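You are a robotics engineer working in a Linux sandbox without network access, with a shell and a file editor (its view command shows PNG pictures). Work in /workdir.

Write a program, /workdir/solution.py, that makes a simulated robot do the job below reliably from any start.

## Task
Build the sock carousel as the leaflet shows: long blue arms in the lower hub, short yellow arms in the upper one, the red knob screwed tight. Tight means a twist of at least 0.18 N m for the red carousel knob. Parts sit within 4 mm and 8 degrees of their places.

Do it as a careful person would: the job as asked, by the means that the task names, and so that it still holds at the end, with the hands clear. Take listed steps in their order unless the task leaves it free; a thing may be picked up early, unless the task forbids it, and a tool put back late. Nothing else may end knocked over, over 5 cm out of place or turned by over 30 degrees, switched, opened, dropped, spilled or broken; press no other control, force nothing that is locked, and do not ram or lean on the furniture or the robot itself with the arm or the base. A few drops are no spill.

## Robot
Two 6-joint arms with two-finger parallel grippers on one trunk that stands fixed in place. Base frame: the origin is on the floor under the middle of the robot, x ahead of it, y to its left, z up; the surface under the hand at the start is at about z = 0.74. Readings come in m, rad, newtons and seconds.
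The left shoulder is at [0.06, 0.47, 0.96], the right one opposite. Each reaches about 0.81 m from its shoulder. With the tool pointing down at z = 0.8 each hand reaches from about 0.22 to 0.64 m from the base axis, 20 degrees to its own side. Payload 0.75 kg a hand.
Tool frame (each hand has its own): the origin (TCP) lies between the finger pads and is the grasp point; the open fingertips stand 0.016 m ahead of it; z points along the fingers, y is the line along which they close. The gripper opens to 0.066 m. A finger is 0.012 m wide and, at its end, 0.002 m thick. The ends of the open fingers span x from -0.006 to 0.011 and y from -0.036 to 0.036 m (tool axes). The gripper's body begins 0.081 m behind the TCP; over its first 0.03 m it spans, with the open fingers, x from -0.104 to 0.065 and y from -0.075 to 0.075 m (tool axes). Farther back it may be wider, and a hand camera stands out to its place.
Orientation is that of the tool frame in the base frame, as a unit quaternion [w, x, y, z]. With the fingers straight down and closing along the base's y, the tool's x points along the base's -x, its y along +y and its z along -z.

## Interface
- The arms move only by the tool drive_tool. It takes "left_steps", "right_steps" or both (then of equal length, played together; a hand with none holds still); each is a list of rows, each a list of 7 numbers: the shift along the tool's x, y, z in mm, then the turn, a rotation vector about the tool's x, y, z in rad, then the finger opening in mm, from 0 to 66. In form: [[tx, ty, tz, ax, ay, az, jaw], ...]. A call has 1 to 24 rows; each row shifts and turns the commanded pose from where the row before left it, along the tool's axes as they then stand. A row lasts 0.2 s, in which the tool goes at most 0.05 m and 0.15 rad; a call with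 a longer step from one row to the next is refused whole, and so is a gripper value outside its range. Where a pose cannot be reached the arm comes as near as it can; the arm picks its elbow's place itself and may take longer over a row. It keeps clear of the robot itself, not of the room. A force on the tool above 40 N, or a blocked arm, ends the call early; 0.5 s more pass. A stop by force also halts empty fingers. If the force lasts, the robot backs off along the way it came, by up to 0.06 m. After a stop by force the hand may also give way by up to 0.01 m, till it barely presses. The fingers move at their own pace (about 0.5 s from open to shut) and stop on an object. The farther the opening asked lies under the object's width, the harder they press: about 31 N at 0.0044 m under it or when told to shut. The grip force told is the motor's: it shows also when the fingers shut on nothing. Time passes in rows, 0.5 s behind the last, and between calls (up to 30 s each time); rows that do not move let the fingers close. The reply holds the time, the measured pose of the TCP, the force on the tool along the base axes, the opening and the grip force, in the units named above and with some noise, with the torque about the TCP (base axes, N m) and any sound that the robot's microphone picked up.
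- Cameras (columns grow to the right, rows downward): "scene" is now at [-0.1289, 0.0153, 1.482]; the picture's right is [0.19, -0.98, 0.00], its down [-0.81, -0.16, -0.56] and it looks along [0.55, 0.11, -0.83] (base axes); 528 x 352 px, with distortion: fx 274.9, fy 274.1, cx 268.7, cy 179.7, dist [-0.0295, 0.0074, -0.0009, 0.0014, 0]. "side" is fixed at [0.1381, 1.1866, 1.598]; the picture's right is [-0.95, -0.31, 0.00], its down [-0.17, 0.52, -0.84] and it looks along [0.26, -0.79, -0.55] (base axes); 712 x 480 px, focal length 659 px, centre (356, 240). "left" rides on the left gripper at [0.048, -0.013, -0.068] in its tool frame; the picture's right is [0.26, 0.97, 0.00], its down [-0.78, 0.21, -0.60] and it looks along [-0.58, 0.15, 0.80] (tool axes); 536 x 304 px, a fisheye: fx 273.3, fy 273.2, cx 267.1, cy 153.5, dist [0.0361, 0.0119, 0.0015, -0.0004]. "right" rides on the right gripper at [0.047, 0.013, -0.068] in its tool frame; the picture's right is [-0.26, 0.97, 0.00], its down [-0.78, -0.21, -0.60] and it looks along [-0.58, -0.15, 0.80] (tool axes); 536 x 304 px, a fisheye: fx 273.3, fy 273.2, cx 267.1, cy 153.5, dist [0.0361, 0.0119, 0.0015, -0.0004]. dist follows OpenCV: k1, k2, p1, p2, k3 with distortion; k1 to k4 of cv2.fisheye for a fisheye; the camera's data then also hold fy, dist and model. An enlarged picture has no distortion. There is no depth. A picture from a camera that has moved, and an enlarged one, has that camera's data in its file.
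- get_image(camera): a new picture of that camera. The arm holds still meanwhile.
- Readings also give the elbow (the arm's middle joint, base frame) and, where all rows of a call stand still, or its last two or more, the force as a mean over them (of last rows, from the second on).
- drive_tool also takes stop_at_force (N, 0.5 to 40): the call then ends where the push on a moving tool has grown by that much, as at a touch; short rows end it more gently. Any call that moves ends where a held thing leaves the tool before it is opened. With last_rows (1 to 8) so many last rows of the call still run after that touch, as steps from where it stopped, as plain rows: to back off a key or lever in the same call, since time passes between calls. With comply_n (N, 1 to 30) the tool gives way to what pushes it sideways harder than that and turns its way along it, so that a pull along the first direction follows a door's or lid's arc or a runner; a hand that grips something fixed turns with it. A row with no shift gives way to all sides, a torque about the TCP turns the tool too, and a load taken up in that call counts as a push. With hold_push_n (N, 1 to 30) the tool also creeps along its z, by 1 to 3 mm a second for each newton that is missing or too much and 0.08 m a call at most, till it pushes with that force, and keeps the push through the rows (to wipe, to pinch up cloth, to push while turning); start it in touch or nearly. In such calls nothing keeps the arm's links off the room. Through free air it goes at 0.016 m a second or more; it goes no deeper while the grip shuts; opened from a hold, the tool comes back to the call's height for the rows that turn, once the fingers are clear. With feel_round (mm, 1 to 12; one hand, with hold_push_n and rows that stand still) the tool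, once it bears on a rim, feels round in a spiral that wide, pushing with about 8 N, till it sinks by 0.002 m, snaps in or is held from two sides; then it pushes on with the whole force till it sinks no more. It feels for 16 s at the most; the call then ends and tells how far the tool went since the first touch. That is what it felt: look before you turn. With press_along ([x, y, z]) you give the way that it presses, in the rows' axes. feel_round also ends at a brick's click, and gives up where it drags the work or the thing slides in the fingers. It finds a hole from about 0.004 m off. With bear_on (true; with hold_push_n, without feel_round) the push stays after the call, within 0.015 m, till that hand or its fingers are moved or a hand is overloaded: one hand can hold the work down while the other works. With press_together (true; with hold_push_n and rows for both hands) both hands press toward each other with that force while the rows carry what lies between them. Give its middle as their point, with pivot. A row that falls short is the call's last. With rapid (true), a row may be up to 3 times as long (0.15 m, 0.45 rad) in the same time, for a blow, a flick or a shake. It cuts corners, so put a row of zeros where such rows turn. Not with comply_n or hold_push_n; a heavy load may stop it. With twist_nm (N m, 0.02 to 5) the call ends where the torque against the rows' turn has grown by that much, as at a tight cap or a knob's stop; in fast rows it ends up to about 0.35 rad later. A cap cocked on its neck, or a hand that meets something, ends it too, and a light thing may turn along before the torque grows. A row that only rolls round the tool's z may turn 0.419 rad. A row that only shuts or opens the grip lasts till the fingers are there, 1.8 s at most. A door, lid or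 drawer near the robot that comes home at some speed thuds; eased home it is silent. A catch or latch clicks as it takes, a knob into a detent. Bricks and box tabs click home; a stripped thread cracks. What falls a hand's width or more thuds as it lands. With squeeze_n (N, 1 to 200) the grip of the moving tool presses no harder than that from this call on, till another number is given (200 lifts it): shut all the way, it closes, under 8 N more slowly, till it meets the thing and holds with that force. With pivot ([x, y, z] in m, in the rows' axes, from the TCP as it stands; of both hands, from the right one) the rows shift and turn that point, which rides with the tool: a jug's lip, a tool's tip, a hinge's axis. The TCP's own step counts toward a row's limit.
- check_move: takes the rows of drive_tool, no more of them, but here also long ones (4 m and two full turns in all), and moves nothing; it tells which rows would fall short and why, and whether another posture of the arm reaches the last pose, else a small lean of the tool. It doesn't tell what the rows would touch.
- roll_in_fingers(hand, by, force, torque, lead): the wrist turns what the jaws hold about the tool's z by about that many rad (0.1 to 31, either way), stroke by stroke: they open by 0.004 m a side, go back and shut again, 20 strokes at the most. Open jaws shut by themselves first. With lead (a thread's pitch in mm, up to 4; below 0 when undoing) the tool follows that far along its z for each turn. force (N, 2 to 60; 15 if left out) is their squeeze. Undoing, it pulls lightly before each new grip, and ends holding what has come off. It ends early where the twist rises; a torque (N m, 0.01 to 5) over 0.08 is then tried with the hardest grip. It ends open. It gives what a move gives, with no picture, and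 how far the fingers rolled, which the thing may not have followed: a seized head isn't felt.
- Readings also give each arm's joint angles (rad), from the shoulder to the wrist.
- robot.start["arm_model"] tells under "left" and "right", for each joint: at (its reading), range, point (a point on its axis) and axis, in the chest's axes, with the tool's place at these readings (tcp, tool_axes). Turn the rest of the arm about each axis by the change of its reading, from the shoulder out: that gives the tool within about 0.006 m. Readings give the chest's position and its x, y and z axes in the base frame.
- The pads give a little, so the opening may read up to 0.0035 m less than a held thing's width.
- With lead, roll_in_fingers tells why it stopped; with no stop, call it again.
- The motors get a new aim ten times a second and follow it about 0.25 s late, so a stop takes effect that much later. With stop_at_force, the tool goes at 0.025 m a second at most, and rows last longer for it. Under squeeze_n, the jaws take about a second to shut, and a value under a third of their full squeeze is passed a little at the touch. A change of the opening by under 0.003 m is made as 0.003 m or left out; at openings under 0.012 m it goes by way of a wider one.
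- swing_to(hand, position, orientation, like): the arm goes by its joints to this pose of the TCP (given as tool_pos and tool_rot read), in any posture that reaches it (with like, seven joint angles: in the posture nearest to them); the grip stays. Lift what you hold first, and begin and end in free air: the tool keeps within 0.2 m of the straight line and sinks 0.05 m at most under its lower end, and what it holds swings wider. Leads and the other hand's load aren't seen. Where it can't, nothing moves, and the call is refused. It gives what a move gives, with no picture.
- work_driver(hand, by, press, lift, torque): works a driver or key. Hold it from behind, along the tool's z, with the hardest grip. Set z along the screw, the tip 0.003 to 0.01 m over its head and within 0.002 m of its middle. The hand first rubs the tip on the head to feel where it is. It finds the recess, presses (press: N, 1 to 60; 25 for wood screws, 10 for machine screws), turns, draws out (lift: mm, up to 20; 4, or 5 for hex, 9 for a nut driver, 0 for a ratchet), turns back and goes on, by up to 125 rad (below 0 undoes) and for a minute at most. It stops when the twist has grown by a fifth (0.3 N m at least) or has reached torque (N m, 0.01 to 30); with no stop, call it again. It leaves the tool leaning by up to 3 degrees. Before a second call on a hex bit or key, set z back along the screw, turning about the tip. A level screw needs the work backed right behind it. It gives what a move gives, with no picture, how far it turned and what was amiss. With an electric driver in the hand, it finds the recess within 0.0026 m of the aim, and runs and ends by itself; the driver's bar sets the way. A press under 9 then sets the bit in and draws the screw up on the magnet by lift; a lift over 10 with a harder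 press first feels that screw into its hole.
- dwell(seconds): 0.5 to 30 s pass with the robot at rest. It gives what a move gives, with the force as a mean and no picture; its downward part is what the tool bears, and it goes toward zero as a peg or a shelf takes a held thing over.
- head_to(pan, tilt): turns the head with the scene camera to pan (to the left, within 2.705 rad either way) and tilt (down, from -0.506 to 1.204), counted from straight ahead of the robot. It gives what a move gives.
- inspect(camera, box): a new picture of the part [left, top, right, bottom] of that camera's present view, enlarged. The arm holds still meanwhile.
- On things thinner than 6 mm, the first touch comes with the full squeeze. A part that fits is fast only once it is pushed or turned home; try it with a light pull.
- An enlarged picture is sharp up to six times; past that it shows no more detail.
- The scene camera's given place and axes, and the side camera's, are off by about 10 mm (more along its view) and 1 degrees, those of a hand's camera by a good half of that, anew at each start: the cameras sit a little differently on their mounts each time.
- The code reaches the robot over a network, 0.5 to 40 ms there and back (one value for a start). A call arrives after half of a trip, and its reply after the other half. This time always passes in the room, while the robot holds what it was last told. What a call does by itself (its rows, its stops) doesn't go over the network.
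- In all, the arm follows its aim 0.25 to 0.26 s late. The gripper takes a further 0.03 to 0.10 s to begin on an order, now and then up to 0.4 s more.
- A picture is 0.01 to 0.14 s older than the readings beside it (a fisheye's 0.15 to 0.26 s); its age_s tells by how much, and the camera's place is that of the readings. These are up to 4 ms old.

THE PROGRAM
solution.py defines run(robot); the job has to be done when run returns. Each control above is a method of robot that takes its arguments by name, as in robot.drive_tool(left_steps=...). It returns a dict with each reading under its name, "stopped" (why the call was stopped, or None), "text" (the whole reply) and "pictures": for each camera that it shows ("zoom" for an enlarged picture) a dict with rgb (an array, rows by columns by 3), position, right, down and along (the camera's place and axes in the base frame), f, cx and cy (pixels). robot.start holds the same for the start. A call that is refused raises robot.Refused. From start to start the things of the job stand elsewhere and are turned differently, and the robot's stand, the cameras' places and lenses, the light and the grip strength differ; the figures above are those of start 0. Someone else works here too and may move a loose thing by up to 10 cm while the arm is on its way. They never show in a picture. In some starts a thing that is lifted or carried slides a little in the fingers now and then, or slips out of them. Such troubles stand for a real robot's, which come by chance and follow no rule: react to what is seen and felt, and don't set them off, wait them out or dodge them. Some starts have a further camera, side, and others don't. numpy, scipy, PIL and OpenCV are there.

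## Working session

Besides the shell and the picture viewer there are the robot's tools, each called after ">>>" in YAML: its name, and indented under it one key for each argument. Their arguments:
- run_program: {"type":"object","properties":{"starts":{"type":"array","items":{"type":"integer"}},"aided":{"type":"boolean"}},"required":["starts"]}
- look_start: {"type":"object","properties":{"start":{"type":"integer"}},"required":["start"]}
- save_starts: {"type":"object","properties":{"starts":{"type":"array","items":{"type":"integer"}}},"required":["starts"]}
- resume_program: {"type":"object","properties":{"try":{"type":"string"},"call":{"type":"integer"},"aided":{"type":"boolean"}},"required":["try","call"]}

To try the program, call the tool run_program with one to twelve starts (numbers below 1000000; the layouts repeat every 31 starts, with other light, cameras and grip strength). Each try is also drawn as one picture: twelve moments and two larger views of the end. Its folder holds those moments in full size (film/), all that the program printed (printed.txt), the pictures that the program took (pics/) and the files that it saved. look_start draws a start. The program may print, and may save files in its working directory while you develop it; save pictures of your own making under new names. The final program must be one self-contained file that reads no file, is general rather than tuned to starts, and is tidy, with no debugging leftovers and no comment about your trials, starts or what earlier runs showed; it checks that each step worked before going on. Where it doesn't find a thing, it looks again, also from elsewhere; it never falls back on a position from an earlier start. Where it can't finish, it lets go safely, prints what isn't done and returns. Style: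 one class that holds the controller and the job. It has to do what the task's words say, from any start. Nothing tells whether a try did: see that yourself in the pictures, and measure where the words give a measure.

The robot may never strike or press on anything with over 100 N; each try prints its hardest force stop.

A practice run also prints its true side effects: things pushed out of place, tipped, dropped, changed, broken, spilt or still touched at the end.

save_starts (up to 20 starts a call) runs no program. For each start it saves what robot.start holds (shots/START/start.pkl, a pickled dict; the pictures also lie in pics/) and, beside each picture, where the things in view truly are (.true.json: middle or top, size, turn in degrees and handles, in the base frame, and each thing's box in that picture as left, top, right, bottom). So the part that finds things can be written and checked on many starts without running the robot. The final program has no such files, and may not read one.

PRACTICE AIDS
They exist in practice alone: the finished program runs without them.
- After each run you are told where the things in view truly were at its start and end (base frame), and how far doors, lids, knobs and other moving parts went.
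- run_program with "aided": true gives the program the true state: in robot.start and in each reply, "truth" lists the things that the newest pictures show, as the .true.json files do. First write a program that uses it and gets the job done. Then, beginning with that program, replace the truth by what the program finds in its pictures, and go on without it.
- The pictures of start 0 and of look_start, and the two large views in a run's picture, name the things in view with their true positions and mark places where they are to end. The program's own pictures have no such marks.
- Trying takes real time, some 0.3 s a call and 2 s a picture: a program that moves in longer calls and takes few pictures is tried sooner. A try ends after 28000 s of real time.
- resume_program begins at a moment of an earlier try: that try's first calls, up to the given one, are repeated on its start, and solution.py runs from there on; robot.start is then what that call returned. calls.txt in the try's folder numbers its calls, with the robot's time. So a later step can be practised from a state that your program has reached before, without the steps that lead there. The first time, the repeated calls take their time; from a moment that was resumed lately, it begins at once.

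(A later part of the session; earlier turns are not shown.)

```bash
                    options.append((cost + strain(other) + strain(q) / 2 + place[2] / 20, q, grasp))
        own = self.obstacles(giver, other=self.park_posture(taker))
        for _, q, grasp in sorted(options, key=lambda option: option[0]):
            if self.room(giver, q, own) > 30:
                offered = Record(shape=thing.shape, pose=forward(giver, q) @ giver.grip)
                plan = self.reach_for(taker, offered, grasp, self.obstacles(taker, [thing], q))
                if plan and plan.room > 7.5:
                    return q
        raise RuntimeError("the %s cannot be handed over" % thing.name)

    def hand_over(self, giver, taker, later):
        thing = giver.held
        self.travel(giver, self.meeting(giver, taker, later))
        self.measure_grip(giver)
        shot = self.look(taker, carry(thing.pose, thing.shape.key), 190, heading(taker.shoulder - thing.pose[:3, 3]), 25, 20,
                         screens=self.screens(giver))
        seen = Record(shape=thing.shape, pose=thing.pose)
        if shot and self.locate(seen, [shot], 10, doubt=(3, 2)) > 0.5:
            self.set_pose(thing, seen.pose)
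        plan = self.choose_grasp(taker, thing, later)
        if plan is None:
            raise RuntimeError("the %s cannot be taken over" % thing.name)
        self.take(taker, thing, plan)
        self.let_go(giver, 16)
        self.measure_grip(taker)
        self.park(giver)
E
cat > src/75_placing.py <<'E'

    # ------------------------------------------------------------------------ fitting a part

    def stack(self):
        """The foot and the round parts that are on its rod, from below."""
        return [self.thing(name) for name in SEATS if any(thing.name == name and thing.fitted for thing in self.things)]

    def restack(self, work):
        """Makes all that is built follow one of its parts."""
        base = work.pose[:3, 3] - SEATS[work.name] * UP
        for part in self.stack():
            part.pose = placed(part.pose, base + SEATS[part.name] * UP)
            for k, arm in part.arms.items():
                arm.pose = slot_pose(part.pose, k)

    def watch(self, hand, points, bearing, rise, later):
        """Takes the other hand's camera to where it sees points and stays out of the way of a later posture."""
        viewer = self.other(hand)
        screens = self.screens(hand) + screens_of([thing for thing in self.things if thing.fitted and thing.shape.kind == "arm"])
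        self.set_jaw(viewer, 66)
        for span in 190, 300:
            q = self.viewpoint(viewer, points, span, bearing + self.daring * self.random.normal(), rise,
                               extra=self.arm_points(hand, later), screens=screens)
            if q is not None:
                return self.travel(viewer, q)
        raise RuntimeError("no place from which to watch")

    def compare(self, part, work, near, own=(), turns=((0,), (0,))):
        """Measures a part against the work, in a close picture, one of the scene and those of the part's own hand."""
        scene, pair = self.overview(near.points), [part, work]
        for shot in near, scene, *own:
            shot.screens = shot.screens + screens_of([thing for thing in self.things if thing.fitted and thing not in pair])
        near.doubt, scene.doubt = (3, 0.3), (4, 0.05)
        doubts = [spread(2, (3, 3, 4)), spread(4, 0.15 if work is self.foot else (1.5, 1.5, 4))]
        moved = best_move(part, [near], across(near, part), turns[0], [work])
        shift = carry(part.pose, part.shape.middle) - carry(moved, part.shape.middle)
        near.pose, part.pose = at(*shift) @ near.pose, at(*shift) @ moved
        work.pose = best_move(work, [near], across(near, work), turns[1], [part])
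        fit(pair, doubts, [near, *own], (14, 10, 7, 5, 3))
        shifts, alone = across(scene, work), (part.pose, work.pose, near.pose)
        scores = slide(part, [scene], shifts, 2, [work]) + slide(work, [scene], shifts, 2, [part])
        scene.pose = at(*-shifts[scores.argmax()]) @ scene.pose
        fit(pair, doubts, [near, scene, *own], (8, 5, 3, 2, 2))
        if scene.match < 0.5:
            part.pose, work.pose, near.pose = alone
            fit(pair, doubts, [near, *own], (3, 2, 2))
        return [near, scene, *own]

    def observe(self, hand, work, points):
        """Measures the held part and the work with all cameras; False if one of them does not show."""
        part, seen = hand.held, Record(**vars(hand.held))
        near, own, before = self.snap(self.other(hand), points), self.snap(hand, points), work.pose
        own.doubt = (0.3, 0.1)
        self.compare(part, work, near, [own])
        good = min(part.match, work.match) > 0.45
        self.set_pose(part, part.pose if good else seen.pose)
        work.pose = work.pose if good else before
        self.restack(work)
        return good

    def align(self, hand, task):
        """Brings the tip of the held part to just above its goal."""
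        part = hand.held
        for height in 20, 12, 7, 4, 3, 2.5, 2, 1.5:
            if not self.observe(hand, task.work, task.points()):
                return False
            want = at(z=height) @ task.goal()
            turn = np.degrees(norm(gap(part.pose, want)[3:]))
            off = carry(task.goal(), task.tip) - carry(part.pose, task.tip)
            if norm(off[:2]) < (0.5 if height > 2.5 else 0.9) and off[2] > -8 and turn < 2:
                return True
            if turn > (1 if height > 10 else 2):
                self.glide(hand, at(z=max(height, 8) + 4 - height) @ want @ inv(hand.grip), 3)
            self.creep(hand, carry(hand.grip, task.tip), carry(want, task.tip))
        return False

    def sink(self, hand, tip, steps, wiggle=True, aim=None):
        """Lowers the held part by steps, feeling round where it catches; False if it is held up."""
        point = carry(hand.grip, tip)
        aim = carry(hand.pose, point) if aim is None else aim
        for step in steps:
            here = carry(hand.pose, point)
            aim, lag = np.r_[(aim[:2] + here[:2]) / 2, here[2] - step], max(2.2, 0.4 * step)
            self.creep(hand, point, aim)
            circle = np.vstack([np.zeros(3), ring(2.5, 0, 4), carry(rz(45), ring(4, 0, 4)), np.zeros(3)])
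            for sideways in np.diff(circle, axis=0) if wiggle else ():
                if carry(hand.pose, point)[2] - aim[2] < lag:
                    break
                self.shift(hand, sideways, 2)
            if carry(hand.pose, point)[2] - aim[2] >= lag:
                return False
        return True

    def enter(self, hand, task):
        """Takes the held part to the work and so far into its place that it cannot get out sideways."""
        part = hand.held
        self.travel(hand, task.way.q)
        part.task = task
        for attempt in range(3):
            self.watch(hand, task.points(), task.bearing + (0, 35, -35)[attempt], task.rise, task.way.low)
            if self.align(hand, task):
                above = part.pose[2, 3] - task.goal()[2, 3]
                if self.sink(hand, task.tip, [above + 3, *task.steps], aim=carry(task.goal(), task.tip)):
                    return
            self.lift_clear(hand)
            self.measure_grip(hand)
        raise RuntimeError("the %s does not go in" % part.name)

    def lift_clear(self, hand):
        part = hand.held
        self.glide(hand, at(z=max(part.task.goal()[2, 3] + 25 - part.pose[2, 3], 3)) @ hand.pose, 8, False)

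    def confirm(self, part):
        """Looks whether a part sits in the place it was meant for, and then counts it as fitted."""
        task, part.task = part.task, None
        work, viewer = task.base, self.other(task.hand)
        turns = [range(-36, 36, 6) if part.shape.kind == "hub" else (-4, 0, 4) if part.shape.kind == "arm" else (0,),
                 range(-12, 13, 4) if part.shape.kind == "arm" else (0,)]
        for hand, rise in (viewer, 32), (task.hand, 40), (viewer, 55):
            before, part.pose = work.pose, task.place()
            points = np.vstack([carry(thing.pose, thing.shape.key) for thing in (part, work)])
            points = points[points[:, 2] < part.pose[2, 3] + part.shape.height + 1]
            if hand.jaw < 66:
                self.set_jaw(hand, 66)
            shot = self.look(hand, points, 220, heading(hand.shoulder - work.pose[:3, 3]), rise,
                             screens=self.screens(self.other(hand)))
            if shot:
                self.compare(part, work, shot, turns=turns)
                off = carry(inv(task.place()), part.pose[:3, 3])
                if part.match > 0.5 and norm(off[:2]) < 5 and abs(off[2]) < 4:
                    part.fitted = True
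                    if part.shape.kind == "arm":
                        work.arms[task.way.slot] = part
                    self.restack(work if part.shape.kind == "arm" else part)
                    return True
            work.pose = before
        return False

    # ------------------------------------------------------------------------ the round parts

    def way_down(self, hand, grip, jaw, seat):
        """The best posture from which to lower a round part along the rod, and how far above its seat it has to go free."""
        loose = [thing for thing in self.things if not thing.fitted]
        cloud, best = self.obstacles(hand, loose, self.park_posture(self.other(hand))), Record(cost=np.inf)
        for bearing in range(0, 360, 15):
            top, bottom = (placed(rz(bearing), self.foot.pose[:3, 3] + z * UP) @ inv(grip) for z in (ROD_TOP + 25, seat))
            q = self.fine(hand, top)
            if q is None or strain(q) > best.cost:
                continue
            for fall in range(0, max(ROD_TOP - seat - 30, 1), 6):
                low = self.fine(hand, at(z=fall) @ bottom)
                if low is not None and self.clearance(hand, low, cloud, jaw, None, 8) > 4:
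                    cost = fall / 2 + strain(q) + strain(low) / 2 + np.abs(low - q).max() / 10
                    if cost < best.cost and self.line(hand, q, at(z=fall) @ bottom, 20):
                        best = Record(cost=cost, q=q, fall=fall, low=low)
                    break
        return best

    def onto_rod(self, part, steps):
        """Fetches a round part and slides it on the rod's end; gives the hand that still holds it."""
        seat, costs = SEATS[part.name], {}

        def later(hand, grasp):
            if (hand.name, grasp.style) not in costs:
                costs[hand.name, grasp.style] = self.way_down(hand, inv(grasp.tool), min(66, grasp.width + 10), seat).cost
            return costs[hand.name, grasp.style]

        def upright(height):
            return placed(swing_onto(part.pose[:3, 2], UP) @ part.pose, carry(self.foot.pose, height * UP))

        hand = self.fetch(part, later)
        way = self.way_down(hand, hand.grip, min(66, hand.width + 11), seat)
        if way.cost == np.inf:
            raise RuntimeError("the %s is held the wrong way" % part.name)
        self.enter(hand, Record(
            hand=hand, way=way, work=self.foot, base=self.stack()[-1], tip=np.zeros(3), steps=steps,
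            goal=lambda: upright(ROD_TOP), place=lambda: upright(seat),
            points=lambda: carry(self.foot.pose, lathe((25, ROD_TOP - 35), (25, ROD_TOP + 50))),
            bearing=heading(self.other(hand).shoulder - self.foot.pose[:3, 3]), rise=10))
        return hand

    def add_round(self, name):
        """Slides a round part down the rod to its seat."""
        part = self.thing(name)
        if part.fitted:
            return
        hand = self.onto_rod(part, [7, 7, 7])
        depth = part.pose[2, 3] - part.task.place()[2, 3] - part.task.way.fall - 5
        count = int(depth / 16) + 1
        if self.sink(hand, np.zeros(3), [depth / count] * count):
            self.sink(hand, np.zeros(3), [5], False)
        part.pose = part.task.place()
        self.let_go(hand)
        if not self.confirm(part):
            self.miss(part, "is not on its seat")

    def screw_knob(self):
        """Puts the knob on the thread and turns it tight."""
        knob = self.thing("knob")
        hand = self.onto_rod(knob, [])
        self.sink(hand, np.zeros(3), [2, 2, 2], False)
        hand.held = None
        for _ in range(5):
            self.note(self.robot.roll_in_fingers(hand=hand.name, by=31, force=15, torque=TWIST, lead=PITCH))
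            if self.reply["stopped"] or "twist" in self.reply["text"]:
                break
        self.swing(hand, hand.q)
        hand.jaw = hand.width
        knob.pose = knob.task.place()
        self.let_go(hand)
        if not self.confirm(knob):
            self.miss(knob, "is not on its seat")

    # ------------------------------------------------------------------------ the foot

    def foot_place(self):
        """The best place, within easy reach of both hands, to which the foot can slide freely."""
        here = self.foot.pose[:2, 3]
        others = np.vstack([carry(thing.pose, thing.shape.points) for thing in self.things + self.boards if thing is not self.foot])
        tree = cKDTree(others[:, :2])
        places = np.vstack([here, block(self.front[0] + np.arange(82, 200, 8), np.arange(-60, 200, 8), (0,))[:, :2]])
        room = tree.query(np.linspace(here, places, 12))[0]
        reach = [norm(places - hand.shoulder[:2], axis=1) for hand in self.hands]
        costs = (np.maximum(reach[0] - 515, 0) + np.maximum(reach[1] - 640, 0) + norm(places - here, axis=1) / 20
                 + np.maximum(130 - room[-1], 0) / 3 + 15 * (norm(places - here, axis=1) > 0))
        return places[np.argmin(costs + 1000 * (room.min(0) < min(90, room[0, 0] - 1)))]

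    def slide_foot(self):
        foot = self.foot
        self.find_foot()
        shift = np.r_[self.foot_place() - foot.pose[:2, 3], 0]
        if norm(shift) < 12:
            return

        def later(hand, grasp):
            q = self.fine(hand, at(*shift) @ foot.pose @ grasp.tool)
            return np.inf if q is None else abs(q[3]) / 10 + abs(grasp.lean - 65) / 5 + grasp.place / 15

        plans = [(hand, self.choose_grasp(hand, foot, later)) for hand in self.hands]
        hand, plan = min(plans, key=lambda option: option[1].cost if option[1] else np.inf)
        if plan is None:
            raise RuntimeError("the foot cannot be taken")
        self.take(hand, foot, plan, 20)
        goal = at(*shift) @ hand.pose
        self.glide(hand, at(z=4) @ goal, 6, False)
        self.shift(hand, (goal[:3, 3] - hand.pose[:3, 3]) * (1, 1, 0))
        self.relax(hand)
        foot.pose = at(*foot.pose[:2, 3], TABLE)
        self.let_go(hand, 20)
        self.park(hand)
        self.find_foot()

    def find_foot(self):
        foot = self.foot
        shots = [self.overview(carry(foot.pose, foot.shape.key), 25)]
        foot.pose = at(*foot.pose[:2, 3], TABLE)
        if self.locate(foot, shots, 25, doubt=((8, 8, 1), 0.1)) < 0.45:
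            self.things.remove(foot)
            self.foot = self.search("foot", [self.overview(TABLE_VIEW)], self.area(0))
            self.foot.fitted = True
            self.things.append(self.foot)

    def clear_knob(self):
        """Moves the knob away if the arms would come to hang over it."""
        knob = self.thing("knob")
        if norm((knob.pose - self.foot.pose)[:2, 3]) < 200:
            self.put_down(self.fetch(knob, lambda hand, grasp: 0))
E
cat > src/80_arms.py <<'E'

    # ------------------------------------------------------------------------ the arms

    def ways_in(self, hand, grip, hub, headings):
        """For each heading at which an arm with this grip can be put into a hub: the cost and the postures."""
        core = np.vstack([carry(part.pose, part.shape.points) for part in self.stack()])
        ways, room = [], None
        for bearing in headings:
            tool = slot_pose(placed(rz(bearing), hub.pose[:3, 3]), 0) @ inv(grip)
            q, low = self.fine(hand, at(z=TENON + 25) @ tool), self.fine(hand, tool)
            if q is not None and low is not None and np.abs(q - low).max() < 25:
                room = room or room_round(hand_bodies(18), carry(inv(tool), core), 12)
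                if room < 3:
                    return []
                ways.append(Record(cost=strain(q) + strain(low) / 2 + 90 / room, heading=bearing, q=q, low=low))
        return ways

    def way_in(self, hand, grip, hub, turning):
        """The best way to a free slot, if need be after turning the hub."""
        slots = {k: heading(slot_pose(hub.pose, k)[:3, 0]) for k in range(5) if k not in hub.arms}
        ways = self.ways_in(hand, grip, hub, [*slots.values(), *range(0, 360 * (turning and bool(hub.arms)), 20)])
        for way in ways:
            way.slot = min(slots, key=lambda k: abs(wrap(way.heading - slots[k])))
            way.turn = wrap(way.heading - slots[way.slot])
            way.cost += (25 + abs(way.turn) / 15) * (abs(way.turn) > 1e-6)
        return min(ways, key=lambda way: way.cost, default=Record(cost=np.inf, turn=0))

    def stroke(self, hand, hub, turn):
        """The best path for a fingertip that turns a hub by one of its arms, or None."""
        axis, best = hub.pose[:3, 3], None
        home, way = heading(axis - hand.shoulder), np.sign(turn)
        other = self.other(hand)
        cloud = self.obstacles(hand, hub.arms.values(), other.q if other.held else self.park_posture(other))
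        own = np.vstack([carry(arm.pose, arm.shape.points) for arm in hub.arms.values()])
        for arm, lean, roll in itertools.product(hub.arms.values(), (0, 20, 35, 50), (0, 180)):
            radius, first = arm.shape.end - 5, heading(arm.pose[:3, 0])
            tool = rz(home) @ ry(180 - lean) @ rz(roll) @ at(-2.5, 0, -16)
            facing = np.radians(first + turn - home)
            girth = 3.7 + 6.5 * abs(np.sin(facing)) + 3 * abs(np.cos(facing))
            bearings = np.linspace(first - 20 * way, first + turn - np.degrees(girth / radius) * way, int(abs(turn) / 5) + 6)
            poses = [at(*carry(at(*axis) @ rz(bearing), (radius, 0, 23))) @ tool for bearing in bearings]
            path = [self.fine(hand, pose) for pose in (at(z=35) @ poses[0], *poses, at(z=35) @ poses[-1])]
            if all(q is not None for q in path) and np.abs(np.diff(path, axis=0)).max() < 25:
                cost = np.mean([strain(q) for q in path]) + lean / 3 + roll / 60
                if ((best is None or cost < best.cost) and self.clearance(hand, path[1], own, 0, None, 8) > 5
                        and all(self.clearance(hand, q, cloud, 0, None, 15) > 10 for q in path)):
                    best = Record(cost=cost, hand=hand, path=path)
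        return best

    def turn_hub(self, hub, turn):
        """Turns a hub by about so many degrees, or by a part of that if no more can be reached."""
        for turn in turn, turn / 2, turn - 360 * np.sign(turn), turn / 4:
            strokes = [self.stroke(hand, hub, turn) for hand in self.hands if not hand.held]
            if any(strokes):
                break
        else:
            raise RuntimeError("the hub cannot be turned")
        stroke = min(filter(None, strokes), key=lambda stroke: stroke.cost)
        hand = stroke.hand
        self.park(self.other(hand))
        self.set_jaw(hand, 0)
        self.travel(hand, stroke.path[0])
        self.glide(hand, forward(hand, stroke.path[1]))
        self.follow(hand, stroke.path[2:-1], False)
        self.follow(hand, stroke.path[-3:-2], False)
        self.glide(hand, at(z=35) @ hand.pose)
        hub.pose = hub.pose @ rz(turn)
        self.restack(hub)
        self.find_turn(hand, hub)

    def find_turn(self, hand, hub):
        """Measures how a hub is turned, by its arms."""
        self.set_jaw(hand, 66)
        arms, points = list(hub.arms.values()), carry(hub.pose, ring(hub.arms[min(hub.arms)].shape.end, 28, 8))
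        shots = [self.look(hand, points, 270, heading(hand.shoulder - hub.pose[:3, 3]), 55, 20), self.overview(points, 20)]
        shots, first, best = [shot for shot in shots if shot], hub.pose, (-np.inf, hub.pose)
        for shot in shots:
            shot.doubt = (3, 0.2)
        for turn in range(-180, 180, 2):
            hub.pose = first @ rz(turn)
            self.restack(hub)
            score = sum(sum(slide(thing, [shot], grid(6, 3), 4) for thing in (hub, *arms)).max() for shot in shots)
            best = max(best, (score - abs(turn) / 1000, hub.pose), key=lambda option: option[0])
        hub.pose = best[1]
        self.restack(hub)
        fit([hub, *arms], [spread(2, (1, 1, 3))] * (len(arms) + 1), shots, (16, 12, 8, 5, 3, 2))
        turns = [heading((inv(slot_pose(hub.pose, k)) @ arm.pose)[:3, 0]) for k, arm in hub.arms.items()]
        hub.pose = hub.pose @ rz(np.mean(turns))
        self.restack(hub)

    def buried(self, arm):
        """Whether another loose part lies over an arm."""
        own = carry(arm.pose, arm.shape.points)
        tree = cKDTree(own[:, :2])
        for other in self.things:
            if other is not arm and not other.fitted:
                points = carry(other.pose, other.shape.points)
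                apart, nearest = tree.query(points[:, :2])
                if (apart < 4).any() and np.mean((points[:, 2] - own[nearest, 2])[apart < 4]) > 0:
                    return True
        return False

    def add_arm(self, hub, count):
        """Puts one more arm into a hub, unless it has so many."""
        if len(hub.arms) >= count:
            return
        costs = {}

        def later(hand, grasp):
            key = hand.name, grasp.style, hub.pose.tobytes()
            if key not in costs:
                costs[key] = np.inf if grasp.style[0] else self.way_in(hand, inv(grasp.tool), hub, True).cost + 0.3 * grasp.place
            return costs[key]

        arms = [thing for thing in self.things if thing.name == hub.name.replace("hub", "arm") and not thing.fitted]
        arms.sort(key=lambda arm: 1000 * self.buried(arm) + 100 * (arm.pose[2, 2] < 0.7) + 20 * self.daring * self.random.random()
                  + min(norm((carry(arm.pose, arm.shape.middle) - hub.pose[:3, 3])[:2]), 400))
        arm, plan = next(((arm, plan) for arm in arms for plan in [self.plan_fetch(arm, later)] if plan), (arms[0], None))
        for _ in range(3):
            turn = self.way_in(plan.last, inv(plan.final.tool), hub, True).turn if plan else 0
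            if turn:
                self.turn_hub(hub, turn)
        self.insert(self.fetch(arm, later), hub)

    def insert(self, hand, hub):
        """Puts the arm in a hand into a free slot."""
        arm = hand.held
        way = self.way_in(hand, hand.grip, hub, False)
        if way.cost == np.inf:
            self.turn_hub(hub, self.way_in(hand, hand.grip, hub, True).turn or 36)
            way = self.way_in(hand, hand.grip, hub, False)
        if way.cost == np.inf:
            raise RuntimeError("no free slot is within reach")
        home = heading(self.other(hand).shoulder - hub.pose[:3, 3])
        self.enter(hand, Record(
            hand=hand, way=way, work=hub, base=hub, tip=-TENON * UP, steps=[5, 5],
            goal=lambda: slot_pose(hub.pose, way.slot) @ at(z=TENON), place=lambda: slot_pose(hub.pose, way.slot),
            points=lambda: np.vstack([carry(hub.pose, hub.shape.key), carry(arm.pose, block((-6, 20, 45, 70), (0,), (-20, 10)))]),
            bearing=home + wrap(way.heading + 90 - home, 180) / 2, rise=30))
        self.sink(hand, -TENON * UP, [4, 3, 3], False)
        self.observe(hand, hub, arm.task.points())
        if arm.pose[2, 3] - arm.task.place()[2, 3] > 8:
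            raise RuntimeError("the %s does not go down" % arm.name)
        self.let_go(hand)
        if not self.confirm(arm):
            self.miss(arm, "is not in its slot")

    def line_up(self):
        """Turns the yellow arms over the blue ones."""
        lower, upper = self.thing("blue hub"), self.thing("yellow hub")
        for _ in range(5):
            self.park(self.right)
            for hub in lower, upper:
                self.find_turn(self.left, hub)
            turn = wrap(heading(lower.pose[:3, 0]) - heading(upper.pose[:3, 0]), 72)
            if abs(turn) < 2.5:
                return
            self.turn_hub(upper, turn)
E
cat > src/90_job.py <<'E'

    # ------------------------------------------------------------------------ the job

    def recover(self):
        """Gets both hands empty and clear, and finds what was lost."""
        for hand in self.hands:
            self.swing(hand, hand.q)
        for hand in self.hands:
            if hand.held is self.foot or hand.held is self.other(hand).held:
                self.let_go(hand) if hand.held or self.room(hand, hand.q, self.obstacles(hand)) < 10 else None
        for hand in self.hands:
            if hand.held:
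                if hand.held.task:
                    self.lift_clear(hand)
                hand.held.task = None
                self.put_down(hand)
        for hand in self.hands:
            self.park(hand)
            self.set_jaw(hand, 66)
        while self.lost:
            self.find_again(self.lost[0])

    def persist(self, step, *arguments):
        """Does a step; after a setback it tidies up and tries again, each time with more varied choices."""
        for attempt in range(8):
            self.daring = 5 * attempt
            try:
                if attempt:
                    self.recover()
                return step(*arguments)
            except (RuntimeError, self.robot.Refused) as trouble:
                print("Setback: %s." % trouble)
        raise RuntimeError("too many setbacks")

    def prepare(self):
        for hand in self.hands:
            self.swing(hand, hand.q)
        for hand in self.hands:
            self.park(hand)
        self.calibrate_all(self.first_look())
        for hand in self.hands:
            self.survey(hand)
            self.park(hand)
        self.foot.fitted = True

    def steps(self):
        yield self.prepare,
        yield self.slide_foot,
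        yield self.clear_knob,
        for name in "post", "blue hub", "spool", "yellow hub":
            yield self.add_round, name
            for count in range(1, 6) if name.endswith("hub") else ():
                yield self.add_arm, self.thing(name), count
        yield self.add_round, "cover"
        yield self.line_up,
        yield self.screw_knob,
E
python3 - <<'E'
def sub(path, old, new, n=1):
    s=open(path).read(); assert old in s, (path, old[:60]); open(path,'w').write(s.replace(old,new,n))
def cut(path, start, end, new):
    s=open(path).read(); i=s.index(start); j=s.index(end,i) if end else len(s); open(path,'w').write(s[:i]+new+s[j:])
sub('/workdir/src/10_geometry.py','import ConvexHull','import ConvexHull, cKDTree')
sub('/workdir/src/25_models.py','SLOT_RADIUS, FOOT_TOP, ROD_TOP, RAIL_TOP, TENON = 18.5, 20, 238, 35, 20.3','''SLOT_RADIUS, ROD_TOP, RAIL_TOP, TENON = 18.5, 238, 35, 20.3
PITCH, TWIST = 1.25, 0.28
TABLE_VIEW = block((260, 780), (-520, 640), (TABLE, TABLE + 60))''')
p='/workdir/src/50_looking.py'
sub(p,"shot.hand, shot.read, shot.screens = hand, hand.read, self.screens()","shot.hand, shot.read, shot.screens, shot.points = hand, hand.read, self.screens(), points")
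p='/workdir/src/60_finding.py'
sub(p,"self.overview(block((260, 780), (-520, 640), (TABLE, TABLE + 60)))","self.overview(TABLE_VIEW)")
sub(p,"Record(name=name, shape=model, pose=blob @ pose, fitted=False) for pose in sign.poses]","Record(name=name, shape=model, pose=blob @ pose, fitted=False, task=None, arms={})\n                          for pose in sign.poses]")
cut(p,"                best = max(found, key","    def area(",'''                best = max(found, key=lambda trial: trial.merit)
                if best.match > 0.7:
                    return right_way_round(best, views, masks)
        return right_way_round(best, views, masks)

''')
cut(p,"    def examine(",None,'''    def examine(self, thing):
        """Finds a loose part afresh in two close pictures; False if it is no longer there."""
        middle, points = carry(thing.pose, thing.shape.middle), carry(thing.pose, thing.shape.key)
        hand = min(self.hands, key=lambda hand: norm(hand.shoulder - middle))
        home, span = heading(hand.shoulder - middle), 110 + 1.2 * thing.shape.radius
        side = home + wrap(heading(thing.pose[:3, 0]) + 90 - home, 180) if thing.shape.kind == "arm" else home
        screens = screens_of([other for other in self.things + self.boards if other is not thing])
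        if hand.jaw < 66:
            self.set_jaw(hand, 66)
        shots = [self.look(hand, points, span, bearing + self.daring * self.random.normal(), rise, 25, screens=screens)
                 for bearing, rise in ((side, 42), (home, 88))]
        shots = [shot for shot in shots if shot]
        self.things.remove(thing)
        found = self.search(thing.name, shots, norm(PLAN[..., :2] - middle[:2], axis=2) < 30) if shots else None
        self.things.append(thing)
        thing.match = found.match if found else 0
        if thing.match > 0.55:
            thing.pose = found.pose
        return thing.match > 0.55

    def views_of_table(self):
        """Sets of pictures that together show the whole table, with the region that each is good for."""
        yield [self.overview(TABLE_VIEW)], self.area(1) | self.area(0) | self.area(-1)
        for hand, y in (self.left, 330), (self.right, -330), (self.left, 110), (self.right, -110):
            middle = self.front + (170, y, 0)
            points = block((-150, 150), (-130, 130), (0,)) + middle
            shots = [self.look(hand, points, 300, bearing * hand.side, rise, 40, 170) for bearing, rise in ((180, 85), (90, 50))]
            self.park(hand)
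            if any(shots):
                yield list(filter(None, shots)), (np.abs(PLAN - middle)[..., :2] < 190).all(-1) & (PLAN[..., 0] > self.front[0])

    def find_again(self, thing):
        """Looks for a lost part: in the place it was being fitted to, then all over the table."""
        if not (thing.task and self.confirm(thing)):
            for hand in self.hands:
                self.park(hand)
            for shots, region in self.views_of_table():
                found = self.search(thing.name, shots, region)
                if found.match > 0.5:
                    thing.pose = found.pose
                    self.things.append(thing)
                    there = self.examine(thing)
                    self.things.remove(thing)
                    if there:
                        break
            else:
                raise RuntimeError("the %s is nowhere to be seen" % thing.name)
        self.lost.remove(thing)
        self.things.append(thing)
''')
sub('/workdir/src/35_search.py','def plan_view(','''def right_way_round(thing, shots, masks):
    """Of all ways in which an arm with the same bar can lie, the one that explains the pictures best."""
    if thing.shape.kind != "arm":
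        return thing
    bar, trials = at(thing.shape.end / 2 - 2.6, 0, 4.7), []
    for turn, roll in itertools.product((0, 180), (0, 90, 180, 270)):
        trials.append(Record(**{**vars(thing), "pose": thing.pose @ bar @ rz(turn) @ rx(roll) @ inv(bar)}))
        trials[-1].merit = merit(trials[-1], spread(3, (8, 2, 2)), shots, masks)
    return max(thing, *trials, key=lambda trial: trial.merit)


def plan_view(''')
E
cat > exp.py <<'E'
"dev: logging subclass"
from dev import *
import tru
from t10 import report
import builtins
core.print=lambda *a: (log('PRINT',*a),log(''.join(traceback.format_exc().splitlines(True)[-8:]) if sys.exc_info()[0] else ''),builtins.print(*a))
D=[1,1,1,57.3,57.3,57.3]
class Dev(CarouselBuilder):
    n=0
    def snap(self,*a,**k):
        s=super().snap(*a,**k); Dev.n+=1; s.n=Dev.n; return s
    def overview(self,*a,**k):
        s=super().overview(*a,**k); Dev.n+=1; s.n=Dev.n; return s
    def save(self,things,shots,tag):
        for s in shots: cv2.imwrite(f'{s.n:03d}_{tag}.jpg'.replace(' ',''),draw(things,s))
    def locate(self,thing,shots,*a,**k):
        p=thing.pose; m=super().locate(thing,shots,*a,**k); log(' locate',shots[0].n,thing.shape.kind,'%.2f %d'%(m,thing.score),thing.pose[:3,3],gap(p,thing.pose)*D); self.save([thing],shots,thing.shape.kind); return m
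    def creep(self,hand,point,target,*a):
        e=target-carry(hand.pose,point); a0=forward(hand,hand.aim)[:3,3]; m=super().creep(hand,point,target,*a); log('  creep',e.round(1),'cmd',(forward(hand,hand.aim)[:3,3]-a0).round(1),'->',m.round(1),'F',self.reply[hand.name+'_contact_force']); return m
    def sink(self,hand,tip,steps,*a,**k):
        z=hand.pose[2,3]; c=self.robot.n; r=super().sink(hand,tip,steps,*a,**k); log(' sink',r,'%.1f of %.1f'%(z-hand.pose[2,3],sum(steps)),'extra calls',self.robot.n-c-len(steps)); return r
    def glide(self,hand,goal,*a,**k):
        r=super().glide(hand,goal,*a,**k); log('  glide',hand.name,goal[:3,3].round(),'miss',(goal[:3,3]-hand.pose[:3,3]).round(1),np.degrees(gap(hand.pose,goal)[3:]).round(1),'q',hand.q.round(0),'F',self.reply[hand.name+'_contact_force'],'w %.1f'%hand.width); return r
    def set_jaw(self,hand,*a):
        p=hand.pose; super().set_jaw(hand,*a)
        if a[0]==0 or len(a)>1: log('  jaw',hand.name,a,'%.1f'%hand.width,self.reply[hand.name+'_grasp_force'],(hand.pose[:3,3]-p[:3,3]).round(1))
    def compare(self,part,work,near,*a,**k):
        p,w=part.pose,work.pose; c=near.pose; shots=super().compare(part,work,near,*a,**k); self.save([part,work],shots,'obs')
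        log(' observe',shots[0].n,'%.2f %.2f'%(part.match,work.match),np.array([s.match for s in shots]),'part',(part.pose[:3,3]-p[:3,3]).round(1),np.degrees(gap(p,part.pose)[3:]).round(1),'work',(work.pose[:3,3]-w[:3,3]).round(1),np.degrees(gap(w,work.pose)[3:]).round(1),'cam',(near.pose-c)[:3,3].round(1)); return shots
    def confirm(self,part):
        t=part.task; 
        old=self.restack
        def rs(w): log(' rel',part.name,(gap(t.place(),part.pose)*D).round(1)); old(w)
        self.restack=rs
        try: r=super().confirm(part)
        finally: del self.restack
        log('confirm',part.name,r); return r
    def measure_grip(self,hand):
        p=hand.held.pose; old=self.snap; keep=[]
        def sn(*a,**k): keep.append(old(*a,**k)); return keep[-1]
        self.snap=sn
        try: super().measure_grip(hand)
        finally: del self.snap
        self.save([hand.held],keep,'grip'); log(' grip',keep[0].n,(gap(p,hand.held.pose)*D).round(1))
    def plan_fetch(self,thing,later):
        t=time.process_time(); p=super().plan_fetch(thing,later); log('plan',thing.name,thing.pose[:3,3].round(),p and (p.hand.name,p.last.name,p.grasp.style,p.final.style,'room %.1f cost %.0f'%(p.room,p.cost),p.q.round()),'%.1fs'%(time.process_time()-t)); return p
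    def enter(self,hand,task):
        log('enter',hand.name,hand.held.name,{k:(np.round(v) if k!='slot' else v) for k,v in vars(task.way).items()}); return super().enter(hand,task)
    def meeting(self,g,*a):
        t=time.process_time(); q=super().meeting(g,*a); log('meeting',q.round(),forward(g,q)[:3,3].round(),'%.1fs'%(time.process_time()-t)); return q
    def survey(self,hand):
        t=time.process_time(); shots=super().survey(hand); self.save(self.things+self.boards,shots,'survey'); pickle.dump([pack(s)|dict(screens=s.screens) for s in shots],open(f'survey_{hand.name}.pkl','wb')); log('survey',[s.size for s in shots],[int(s.f) for s in shots],'%.0fs'%(time.process_time()-t)); return shots
    def first_look(self):
        s=super().first_look(); pickle.dump(pack(s)|dict(screens=s.screens),open('scene.pkl','wb')); log('rough',self.front,report(self,start_no())); return s
    def calibrate_all(self,shot):
        e=self.eye; super().calibrate_all(shot); log('eye',gap(e,self.eye)*D,self.front); log('cal',[(h.offset,gap(h.nominal,h.mount)[:3]) for h in self.hands],np.array([s.miss for s in self.sightings]))
    def prepare(self):
        super().prepare(); log('fine',report(self,start_no(),False),np.array([x.match for x in self.boards]))
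    def search(self,name,shots,region):
        t=super().search(name,shots,region)
        if region.sum()<2000 or self.lost:
            self.save([t],shots,'exam'); log(' examine',shots[0].n,name,'%.2f'%t.match,t.pose[:3,3].round(1),'hd %.0f tilt %.0f'%(heading(t.pose[:3,0]),angle(t.pose[:3,2],UP)))
        return t
    def turn_hub(self,hub,turn):
        p=hub.pose; log('turn',turn); super().turn_hub(hub,turn); log(' turned %.1f'%heading((inv(p)@hub.pose)[:3,0]))
    def find_turn(self,hand,hub):
        old=core.fit; t=time.process_time()
        def f(things,d,shots,*a):
            r=old(things,d,shots,*a); self.save(things,shots,'turn'); log(' find_turn',shots[0].n,np.array([x.match for x in things]),np.array([heading(x.pose[:3,0])%72 for x in things]).round(1)); return r
        core.fit=f
        try: super().find_turn(hand,hub)
        finally: core.fit=old
    def checkpoint(self,tag):
        r=self.robot; self.robot=None; rep=self.reply; self.reply=None; pickle.dump((self,Dev.n),open(f'cp_{tag}.pkl','wb')); self.robot=r; self.reply=rep; log('CHECKPOINT',tag,'call',r.n,'t',rep['time'],'real %.0f cpu %.0f'%(time.time()-r.t0,time.process_time()))
def start_no(): return int(os.getcwd().split('start')[-1].split('_')[0])
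def resume(robot,run,tag):
    b,Dev.n=pickle.load(open(f'/workdir/runs/{run}/cp_{tag}.pkl','rb')); r=Spy(robot); now=robot.start; r.start=pickle.load(open(f'/workdir/runs/{run}/start.pkl','rb')); pickle.dump(r.start,open('start.pkl','wb')); b.robot=r; b.note(now)
    for t in b.things+b.boards+b.lost: t.shape=SHAPES[t.name]
    return b
def go(robot,run=None,tag=None,last=99):
    try:
        if run: b=resume(robot,run,tag)
        else: b=Dev(Spy(robot)); pickle.dump(robot.start,open('start.pkl','wb'))
        for k,step in enumerate(b.steps()):
            if run and k<=tag: continue
            if k>last: break
            log('STEP',k,step[0].__name__,[a for a in step[1:] if not isinstance(a,Record)]); b.persist(*step); b.checkpoint(k)
        log('DONE')
        return b
    except Exception: log('FAILED',traceback.format_exc())
E
./build.sh; cat > solution.py <<'E'
import sys; sys.path.insert(0,'/workdir')
from exp import *
def run(robot): go(robot)
E
sed -n 1,40p t10.py; python3 -m pyflakes core.py 2>&1 | head
```

```text
from sc import *
ORDER=['foot','blue hub','yellow hub','cover','knob','post','spool']+['blue arm']*5+['yellow arm']*5
def report(b,s,rough=True):
    T=from_truth(tru.things(s%31)); out=[]
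    d=np.mean([np.array(next(u for u in T if u.name==t.name).truth['centre'])*1000-carry(t.pose,t.shape.middle) for t in b.things if t.name in('foot','blue hub','yellow hub')],0)*rough
    for t in b.things:
        c=carry(t.pose,t.shape.middle)+d; U=[u for u in T if u.name==t.name]
        if not U: out.append('%s m%.2f'%(t.name,t.match)); continue
        u=min(U,key=lambda u:norm(np.array(u.truth['centre'])*1000-c)); e=norm(np.array(u.truth['centre'])*1000-c)
        dy=wrap(heading(t.pose[:3,0])-u.truth['yaw']) if t.shape.kind=='arm' else 0; dt=angle(t.pose[:3,2],UP)-u.truth['tilt']
        if e>(14 if rough else 4) or abs(dy)>8 or abs(dt)>(20 if rough else 5) or t.match<.6: out.append('%s e%.0f dy%.0f dt%.0f m%.2f'%(t.name,e,dy,dt,t.match))
    return '; '.join(out)
if __name__=='__main__':
  for s in map(int,sys.argv[1:]):
    class R: start=tru.start(s)
    b=CarouselBuilder(R); sh=scene(s); t0=time.time(); everywhere=(np.abs(PLAN[...,1]-50)<560)&(PLAN[...,0]>290)&(PLAN[...,0]<770)
    for n,side in(('left board',1),('right board',-1)): b.boards.append(b.search(n,[sh],(PLAN[...,1]*side>100)&(PLAN[...,1]*side<480)&(PLAN[...,0]<650)))
    for n in ORDER: b.things.append(b.search(n,[sh],everywhere))
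    print(s,'%.0fs'%(time.time()-t0),np.array([x.match for x in b.boards]),report(b,s))
    cv2.imwrite(f'v/d{s}.png',draw(b.things+b.boards,sh))
python3.13: No module named pyflakes
```

>>> run_program:
  starts: [2,0,5]

```text
start 2: the program ran to its end; ended at 182 s after 138 calls; force stops 0; side effects: none; picture: runs/018_start2/film.png
truly, at the start (base frame, m): carousel foot middle [0.487, -0.034, 0.859], turned 88.0 degrees; blue hub middle [0.361, 0.418, 0.757], turned 67.0 degrees; long blue peg arm middle [0.554, 0.457, 0.759], turned 170.0 degrees; long blue peg arm middle [0.568, 0.365, 0.768], turned 0.0 degrees; long blue peg arm middle [0.568, 0.325, 0.768], turned 0.0 degrees; long blue peg arm middle [0.568, 0.285, 0.768], turned 0.0 degrees; long blue peg arm middle [0.572, 0.205, 0.763], turned -139.0 degrees; yellow hub middle [0.445, -0.292, 0.76], turned -87.0 degrees; short yellow peg arm middle [0.556, -0.206, 0.768], turned 3.0 degrees; short yellow peg arm middle [0.559, -0.246, 0.768], turned 3.0 degrees; short yellow peg arm middle [0.561, -0.286, 0.768], turned 3.0 degrees; short yellow peg arm middle [0.563, -0.326, 0.768], turned 3.0 degrees; short yellow peg arm middle [0.565, -0.366, 0.768], turned 3.0 degrees; white carousel post middle [0.336, 0.315, 0.777], turned 128.0 degrees; white flanged spool middle [0.352, -0.161, 0.768], turned -35.0 degrees; teal hub cover middle [0.446, -0.365, 0.761], turned 86.0 degrees
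truly, at the end (base frame, m): carousel foot middle [0.391, 0.079, 0.859], turned 88.0 degrees; blue hub middle [0.361, 0.418, 0.757], turned 67.0 degrees; long blue peg arm middle [0.554, 0.457, 0.759], turned 170.0 degrees; long blue peg arm middle [0.568, 0.365, 0.768], turned 0.0 degrees; long blue peg arm middle [0.568, 0.325, 0.768], turned 0.0 degrees; long blue peg arm middle [0.568, 0.285, 0.768], turned 0.0 degrees; long blue peg arm middle [0.572, 0.205, 0.763], turned -139.0 degrees; yellow hub middle [0.445, -0.292, 0.76], turned -87.0 degrees; short yellow peg arm middle [0.556, -0.206, 0.768], turned 3.0 degrees; short yellow peg arm middle [0.559, -0.246, 0.768], turned 3.0 degrees; short yellow peg arm middle [0.561, -0.286, 0.768], turned 3.0 degrees; short yellow peg arm middle [0.563, -0.326, 0.768], turned 3.0 degrees; short yellow peg arm middle [0.565, -0.366, 0.768], turned 3.0 degrees; white carousel post middle [0.336, 0.315, 0.777], turned 128.0 degrees; white flanged spool middle [0.352, -0.161, 0.768], turned -35.0 degrees; teal hub cover middle [0.446, -0.365, 0.761], turned 86.0 degrees
Setback: no free way for the left hand.
Setback: no free way for the left hand.
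Setback: no free way for the left hand.
Setback: no free way for the left hand.
Setback: no free way for the left hand.
Setback: no free way for the left hand.
Setback: no free way for the left hand.
Setback: no free way for the left hand.

start 0: the program ran to its end; ended at 267 s after 220 calls; force stops 0; side effects: sa post is still touched; picture: runs/018_start0/film.png
truly, at the start (base frame, m): carousel foot middle [0.397, 0.048, 0.859], turned -35.0 degrees; blue hub middle [0.399, 0.443, 0.76], turned 121.0 degrees; long blue peg arm middle [0.647, 0.501, 0.756], turned -29.0 degrees; long blue peg arm middle [0.345, 0.332, 0.756], turned -66.0 degrees; long blue peg arm middle [0.57, 0.362, 0.768], turned -3.0 degrees; long blue peg arm middle [0.568, 0.322, 0.768], turned -3.0 degrees; long blue peg arm middle [0.515, 0.244, 0.763], turned -54.0 degrees; yellow hub middle [0.413, -0.231, 0.76], turned 77.0 degrees; short yellow peg arm middle [0.532, -0.087, 0.748], turned 16.0 degrees; short yellow peg arm middle [0.551, -0.195, 0.768], turned 0.0 degrees; short yellow peg arm middle [0.551, -0.235, 0.768], turned 0.0 degrees; short yellow peg arm middle [0.551, -0.275, 0.768], turned 0.0 degrees; short yellow peg arm middle [0.569, -0.386, 0.749], turned 149.0 degrees; white carousel post middle [0.49, 0.423, 0.785], turned 88.0 degrees; white flanged spool middle [0.432, -0.112, 0.776], turned -34.0 degrees; teal hub cover middle [0.435, -0.324, 0.761], turned -90.0 degrees
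truly, at the end (base frame, m): carousel foot middle [0.397, 0.048, 0.859], turned -35.0 degrees; blue hub middle [0.399, 0.443, 0.76], turned 121.0 degrees; long blue peg arm middle [0.647, 0.501, 0.756], turned -29.0 degrees; long blue peg arm middle [0.345, 0.332, 0.756], turned -66.0 degrees; long blue peg arm middle [0.57, 0.362, 0.768], turned -3.0 degrees; long blue peg arm middle [0.568, 0.322, 0.768], turned -3.0 degrees; long blue peg arm middle [0.515, 0.244, 0.763], turned -54.0 degrees; yellow hub middle [0.413, -0.231, 0.76], turned 77.0 degrees; short yellow peg arm middle [0.532, -0.087, 0.748], turned 16.0 degrees; short yellow peg arm middle [0.551, -0.195, 0.768], turned 0.0 degrees; short yellow peg arm middle [0.551, -0.235, 0.768], turned 0.0 degrees; short yellow peg arm middle [0.551, -0.275, 0.768], turned 0.0 degrees; short yellow peg arm middle [0.569, -0.386, 0.749], turned 149.0 degrees; white carousel post middle [0.372, 0.211, 1.078], turned 20.0 degrees; white flanged spool middle [0.432, -0.112, 0.776], turned -34.0 degrees; teal hub cover middle [0.435, -0.324, 0.761], turned -90.0 degrees
Setback: the knob is no longer in its place.
Setback: the knob is no longer in its place.
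Setback: it found no way there; nothing moved.
Setback: it found no way there; nothing moved.
Setback: it found no way there; nothing moved.
Setback: it found no way there; nothing moved.
Setback: it found no way there; nothing moved.
Setback: it found no way there; nothing moved.
Setback: it found no way there; nothing moved.
Setback: it found no way there; nothing moved.

start 5: the program ran to its end; ended at 347 s after 273 calls; force stops 0; side effects: sa post is still touched; picture: runs/018_start5/film.png
truly, at the start (base frame, m): carousel foot middle [0.575, 0.078, 0.859], turned -21.0 degrees; blue hub middle [0.399, 0.357, 0.758], turned -98.0 degrees; long blue peg arm middle [0.624, 0.485, 0.765], turned -172.0 degrees; long blue peg arm middle [0.384, 0.475, 0.756], turned -128.0 degrees; long blue peg arm middle [0.598, 0.385, 0.768], turned 8.0 degrees; long blue peg arm middle [0.59, 0.269, 0.763], turned -83.0 degrees; long blue peg arm middle [0.464, 0.246, 0.764], turned -3.0 degrees; yellow hub middle [0.485, -0.235, 0.76], turned -90.0 degrees; short yellow peg arm middle [0.391, -0.227, 0.756], turned -39.0 degrees; short yellow peg arm middle [0.601, -0.195, 0.768], turned 0.0 degrees; short yellow peg arm middle [0.601, -0.235, 0.768], turned 0.0 degrees; short yellow peg arm middle [0.601, -0.275, 0.768], turned 0.0 degrees; short yellow peg arm middle [0.601, -0.315, 0.768], turned 0.0 degrees; white carousel post middle [0.474, 0.517, 0.777], turned -12.0 degrees; white flanged spool middle [0.403, -0.126, 0.768], turned 119.0 degrees; teal hub cover middle [0.494, -0.349, 0.761], turned 35.0 degrees
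truly, at the end (base frame, m): carousel foot middle [0.439, 0.052, 0.859], turned -17.0 degrees; blue hub middle [0.399, 0.357, 0.758], turned -98.0 degrees; long blue peg arm middle [0.624, 0.485, 0.765], turned -172.0 degrees; long blue peg arm middle [0.384, 0.475, 0.756], turned -128.0 degrees; long blue peg arm middle [0.598, 0.385, 0.768], turned 8.0 degrees; long blue peg arm middle [0.59, 0.269, 0.763], turned -83.0 degrees; long blue peg arm middle [0.464, 0.246, 0.764], turned -3.0 degrees; yellow hub middle [0.485, -0.235, 0.76], turned -90.0 degrees; short yellow peg arm middle [0.391, -0.227, 0.756], turned -39.0 degrees; short yellow peg arm middle [0.601, -0.195, 0.768], turned 0.0 degrees; short yellow peg arm middle [0.601, -0.235, 0.768], turned 0.0 degrees; short yellow peg arm middle [0.601, -0.275, 0.768], turned 0.0 degrees; short yellow peg arm middle [0.601, -0.315, 0.768], turned 0.0 degrees; white carousel post middle [0.475, 0.434, 0.827], turned 5.0 degrees; white flanged spool middle [0.403, -0.126, 0.768], turned 119.0 degrees; teal hub cover middle [0.494, -0.349, 0.761], turned 35.0 degrees
Setback: it found no way there; nothing moved.
Setback: it found no way there; nothing moved.
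Setback: it found no way there; nothing moved.
Setback: it found no way there; nothing moved.
Setback: it found no way there; nothing moved.
Setback: it found no way there; nothing moved.
Setback: it found no way there; nothing moved.
Setback: it found no way there; nothing moved.
```

```bash
cd /workdir; for d in runs/018*; do echo == $d; grep -E "^(STEP|PRINT|FAILED|DONE|STOP|REFUSED|TEXT|confirm| rel|turn| turned|meeting|fine|rough)|Error" $d/log.txt | cut -c1-200 | head -70; done
```

```text
== runs/018_start0
STEP 0 prepare []
rough [304.    59.49 740.  ] knob m1.00; blue arm e7 dy-13 dt85 m0.98
fine foot e5 dy0 dt0 m0.87; blue hub e6 dy0 dt1 m0.92; knob m0.85; post e8 dy0 dt1 m0.87; blue arm e10 dy-1 dt1 m0.91; blue arm e10 dy-0 dt0 m0.90; blue arm e5 dy-1 dt0 m0.95; blue arm e10 dy-1 dt2 m0
STEP 1 slide_foot []
STEP 2 clear_knob []
PRINT Setback: the knob is no longer in its place.
    raise RuntimeError("the %s is no longer in its place" % thing.name)
RuntimeError: the knob is no longer in its place
PRINT Setback: the knob is no longer in its place.
    raise RuntimeError("the %s is no longer in its place" % thing.name)
RuntimeError: the knob is no longer in its place
STEP 3 add_round ['post']
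REFUSED swing_to it found no way there; nothing moved
PRINT Setback: it found no way there; nothing moved.
REFUSED swing_to it found no way there; nothing moved
PRINT Setback: it found no way there; nothing moved.
REFUSED swing_to it found no way there; nothing moved
PRINT Setback: it found no way there; nothing moved.
REFUSED swing_to it found no way there; nothing moved
PRINT Setback: it found no way there; nothing moved.
REFUSED swing_to it found no way there; nothing moved
PRINT Setback: it found no way there; nothing moved.
REFUSED swing_to it found no way there; nothing moved
PRINT Setback: it found no way there; nothing moved.
REFUSED swing_to it found no way there; nothing moved
PRINT Setback: it found no way there; nothing moved.
REFUSED swing_to it found no way there; nothing moved
PRINT Setback: it found no way there; nothing moved.
FAILED Traceback (most recent call last):
    raise RuntimeError("too many setbacks")
RuntimeError: too many setbacks
== runs/018_start2
STEP 0 prepare []
rough [306.    30.29 740.  ] knob m1.00
fine foot e6 dy0 dt0 m0.74; blue hub e6 dy0 dt-0 m0.97; knob m0.80; post e4 dy0 dt1 m0.60; blue arm e5 dy-0 dt0 m0.94; blue arm e5 dy180 dt5 m0.82; blue arm e7 dy-0 dt1 m0.92; blue arm e6 dy0 dt1 m0.8
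STEP 1 slide_foot []
PRINT Setback: no free way for the left hand.
    raise RuntimeError("no free way for the %s hand" % hand.name)
RuntimeError: no free way for the left hand
PRINT Setback: no free way for the left hand.
    raise RuntimeError("no free way for the %s hand" % hand.name)
RuntimeError: no free way for the left hand
PRINT Setback: no free way for the left hand.
    raise RuntimeError("no free way for the %s hand" % hand.name)
RuntimeError: no free way for the left hand
PRINT Setback: no free way for the left hand.
    raise RuntimeError("no free way for the %s hand" % hand.name)
RuntimeError: no free way for the left hand
PRINT Setback: no free way for the left hand.
    raise RuntimeError("no free way for the %s hand" % hand.name)
RuntimeError: no free way for the left hand
PRINT Setback: no free way for the left hand.
    raise RuntimeError("no free way for the %s hand" % hand.name)
RuntimeError: no free way for the left hand
PRINT Setback: no free way for the left hand.
    raise RuntimeError("no free way for the %s hand" % hand.name)
RuntimeError: no free way for the left hand
PRINT Setback: no free way for the left hand.
    raise RuntimeError("no free way for the %s hand" % hand.name)
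RuntimeError: no free way for the left hand
FAILED Traceback (most recent call last):
    raise RuntimeError("too many setbacks")
RuntimeError: too many setbacks
== runs/018_start5
STEP 0 prepare []
rough [366.    52.27 740.  ] knob m0.90; blue arm e40 dy-8 dt-6 m1.00; yellow arm e4 dy-180 dt7 m0.97
fine blue hub e5 dy0 dt-0 m0.82; knob m0.77; blue arm e4 dy0 dt4 m0.85; blue arm e3 dy-179 dt0 m0.75; yellow hub e6 dy0 dt0 m0.99; cover e6 dy0 dt1 m0.80; spool e5 dy0 dt0 m0.77; yellow arm e7 dy0 dt1
STEP 1 slide_foot []
STEP 2 clear_knob []
STEP 3 add_round ['post']
REFUSED swing_to it found no way there; nothing moved
PRINT Setback: it found no way there; nothing moved.
REFUSED swing_to it found no way there; nothing moved
PRINT Setback: it found no way there; nothing moved.
REFUSED swing_to it found no way there; nothing moved
PRINT Setback: it found no way there; nothing moved.
REFUSED swing_to it found no way there; nothing moved
PRINT Setback: it found no way there; nothing moved.
REFUSED swing_to it found no way there; nothing moved
PRINT Setback: it found no way there; nothing moved.
REFUSED swing_to it found no way there; nothing moved
PRINT Setback: it found no way there; nothing moved.
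REFUSED swing_to it found no way there; nothing moved
PRINT Setback: it found no way there; nothing moved.
REFUSED swing_to it found no way there; nothing moved
PRINT Setback: it found no way there; nothing moved.
FAILED Traceback (most recent call last):
    raise RuntimeError("too many setbacks")
RuntimeError: too many setbacks
```

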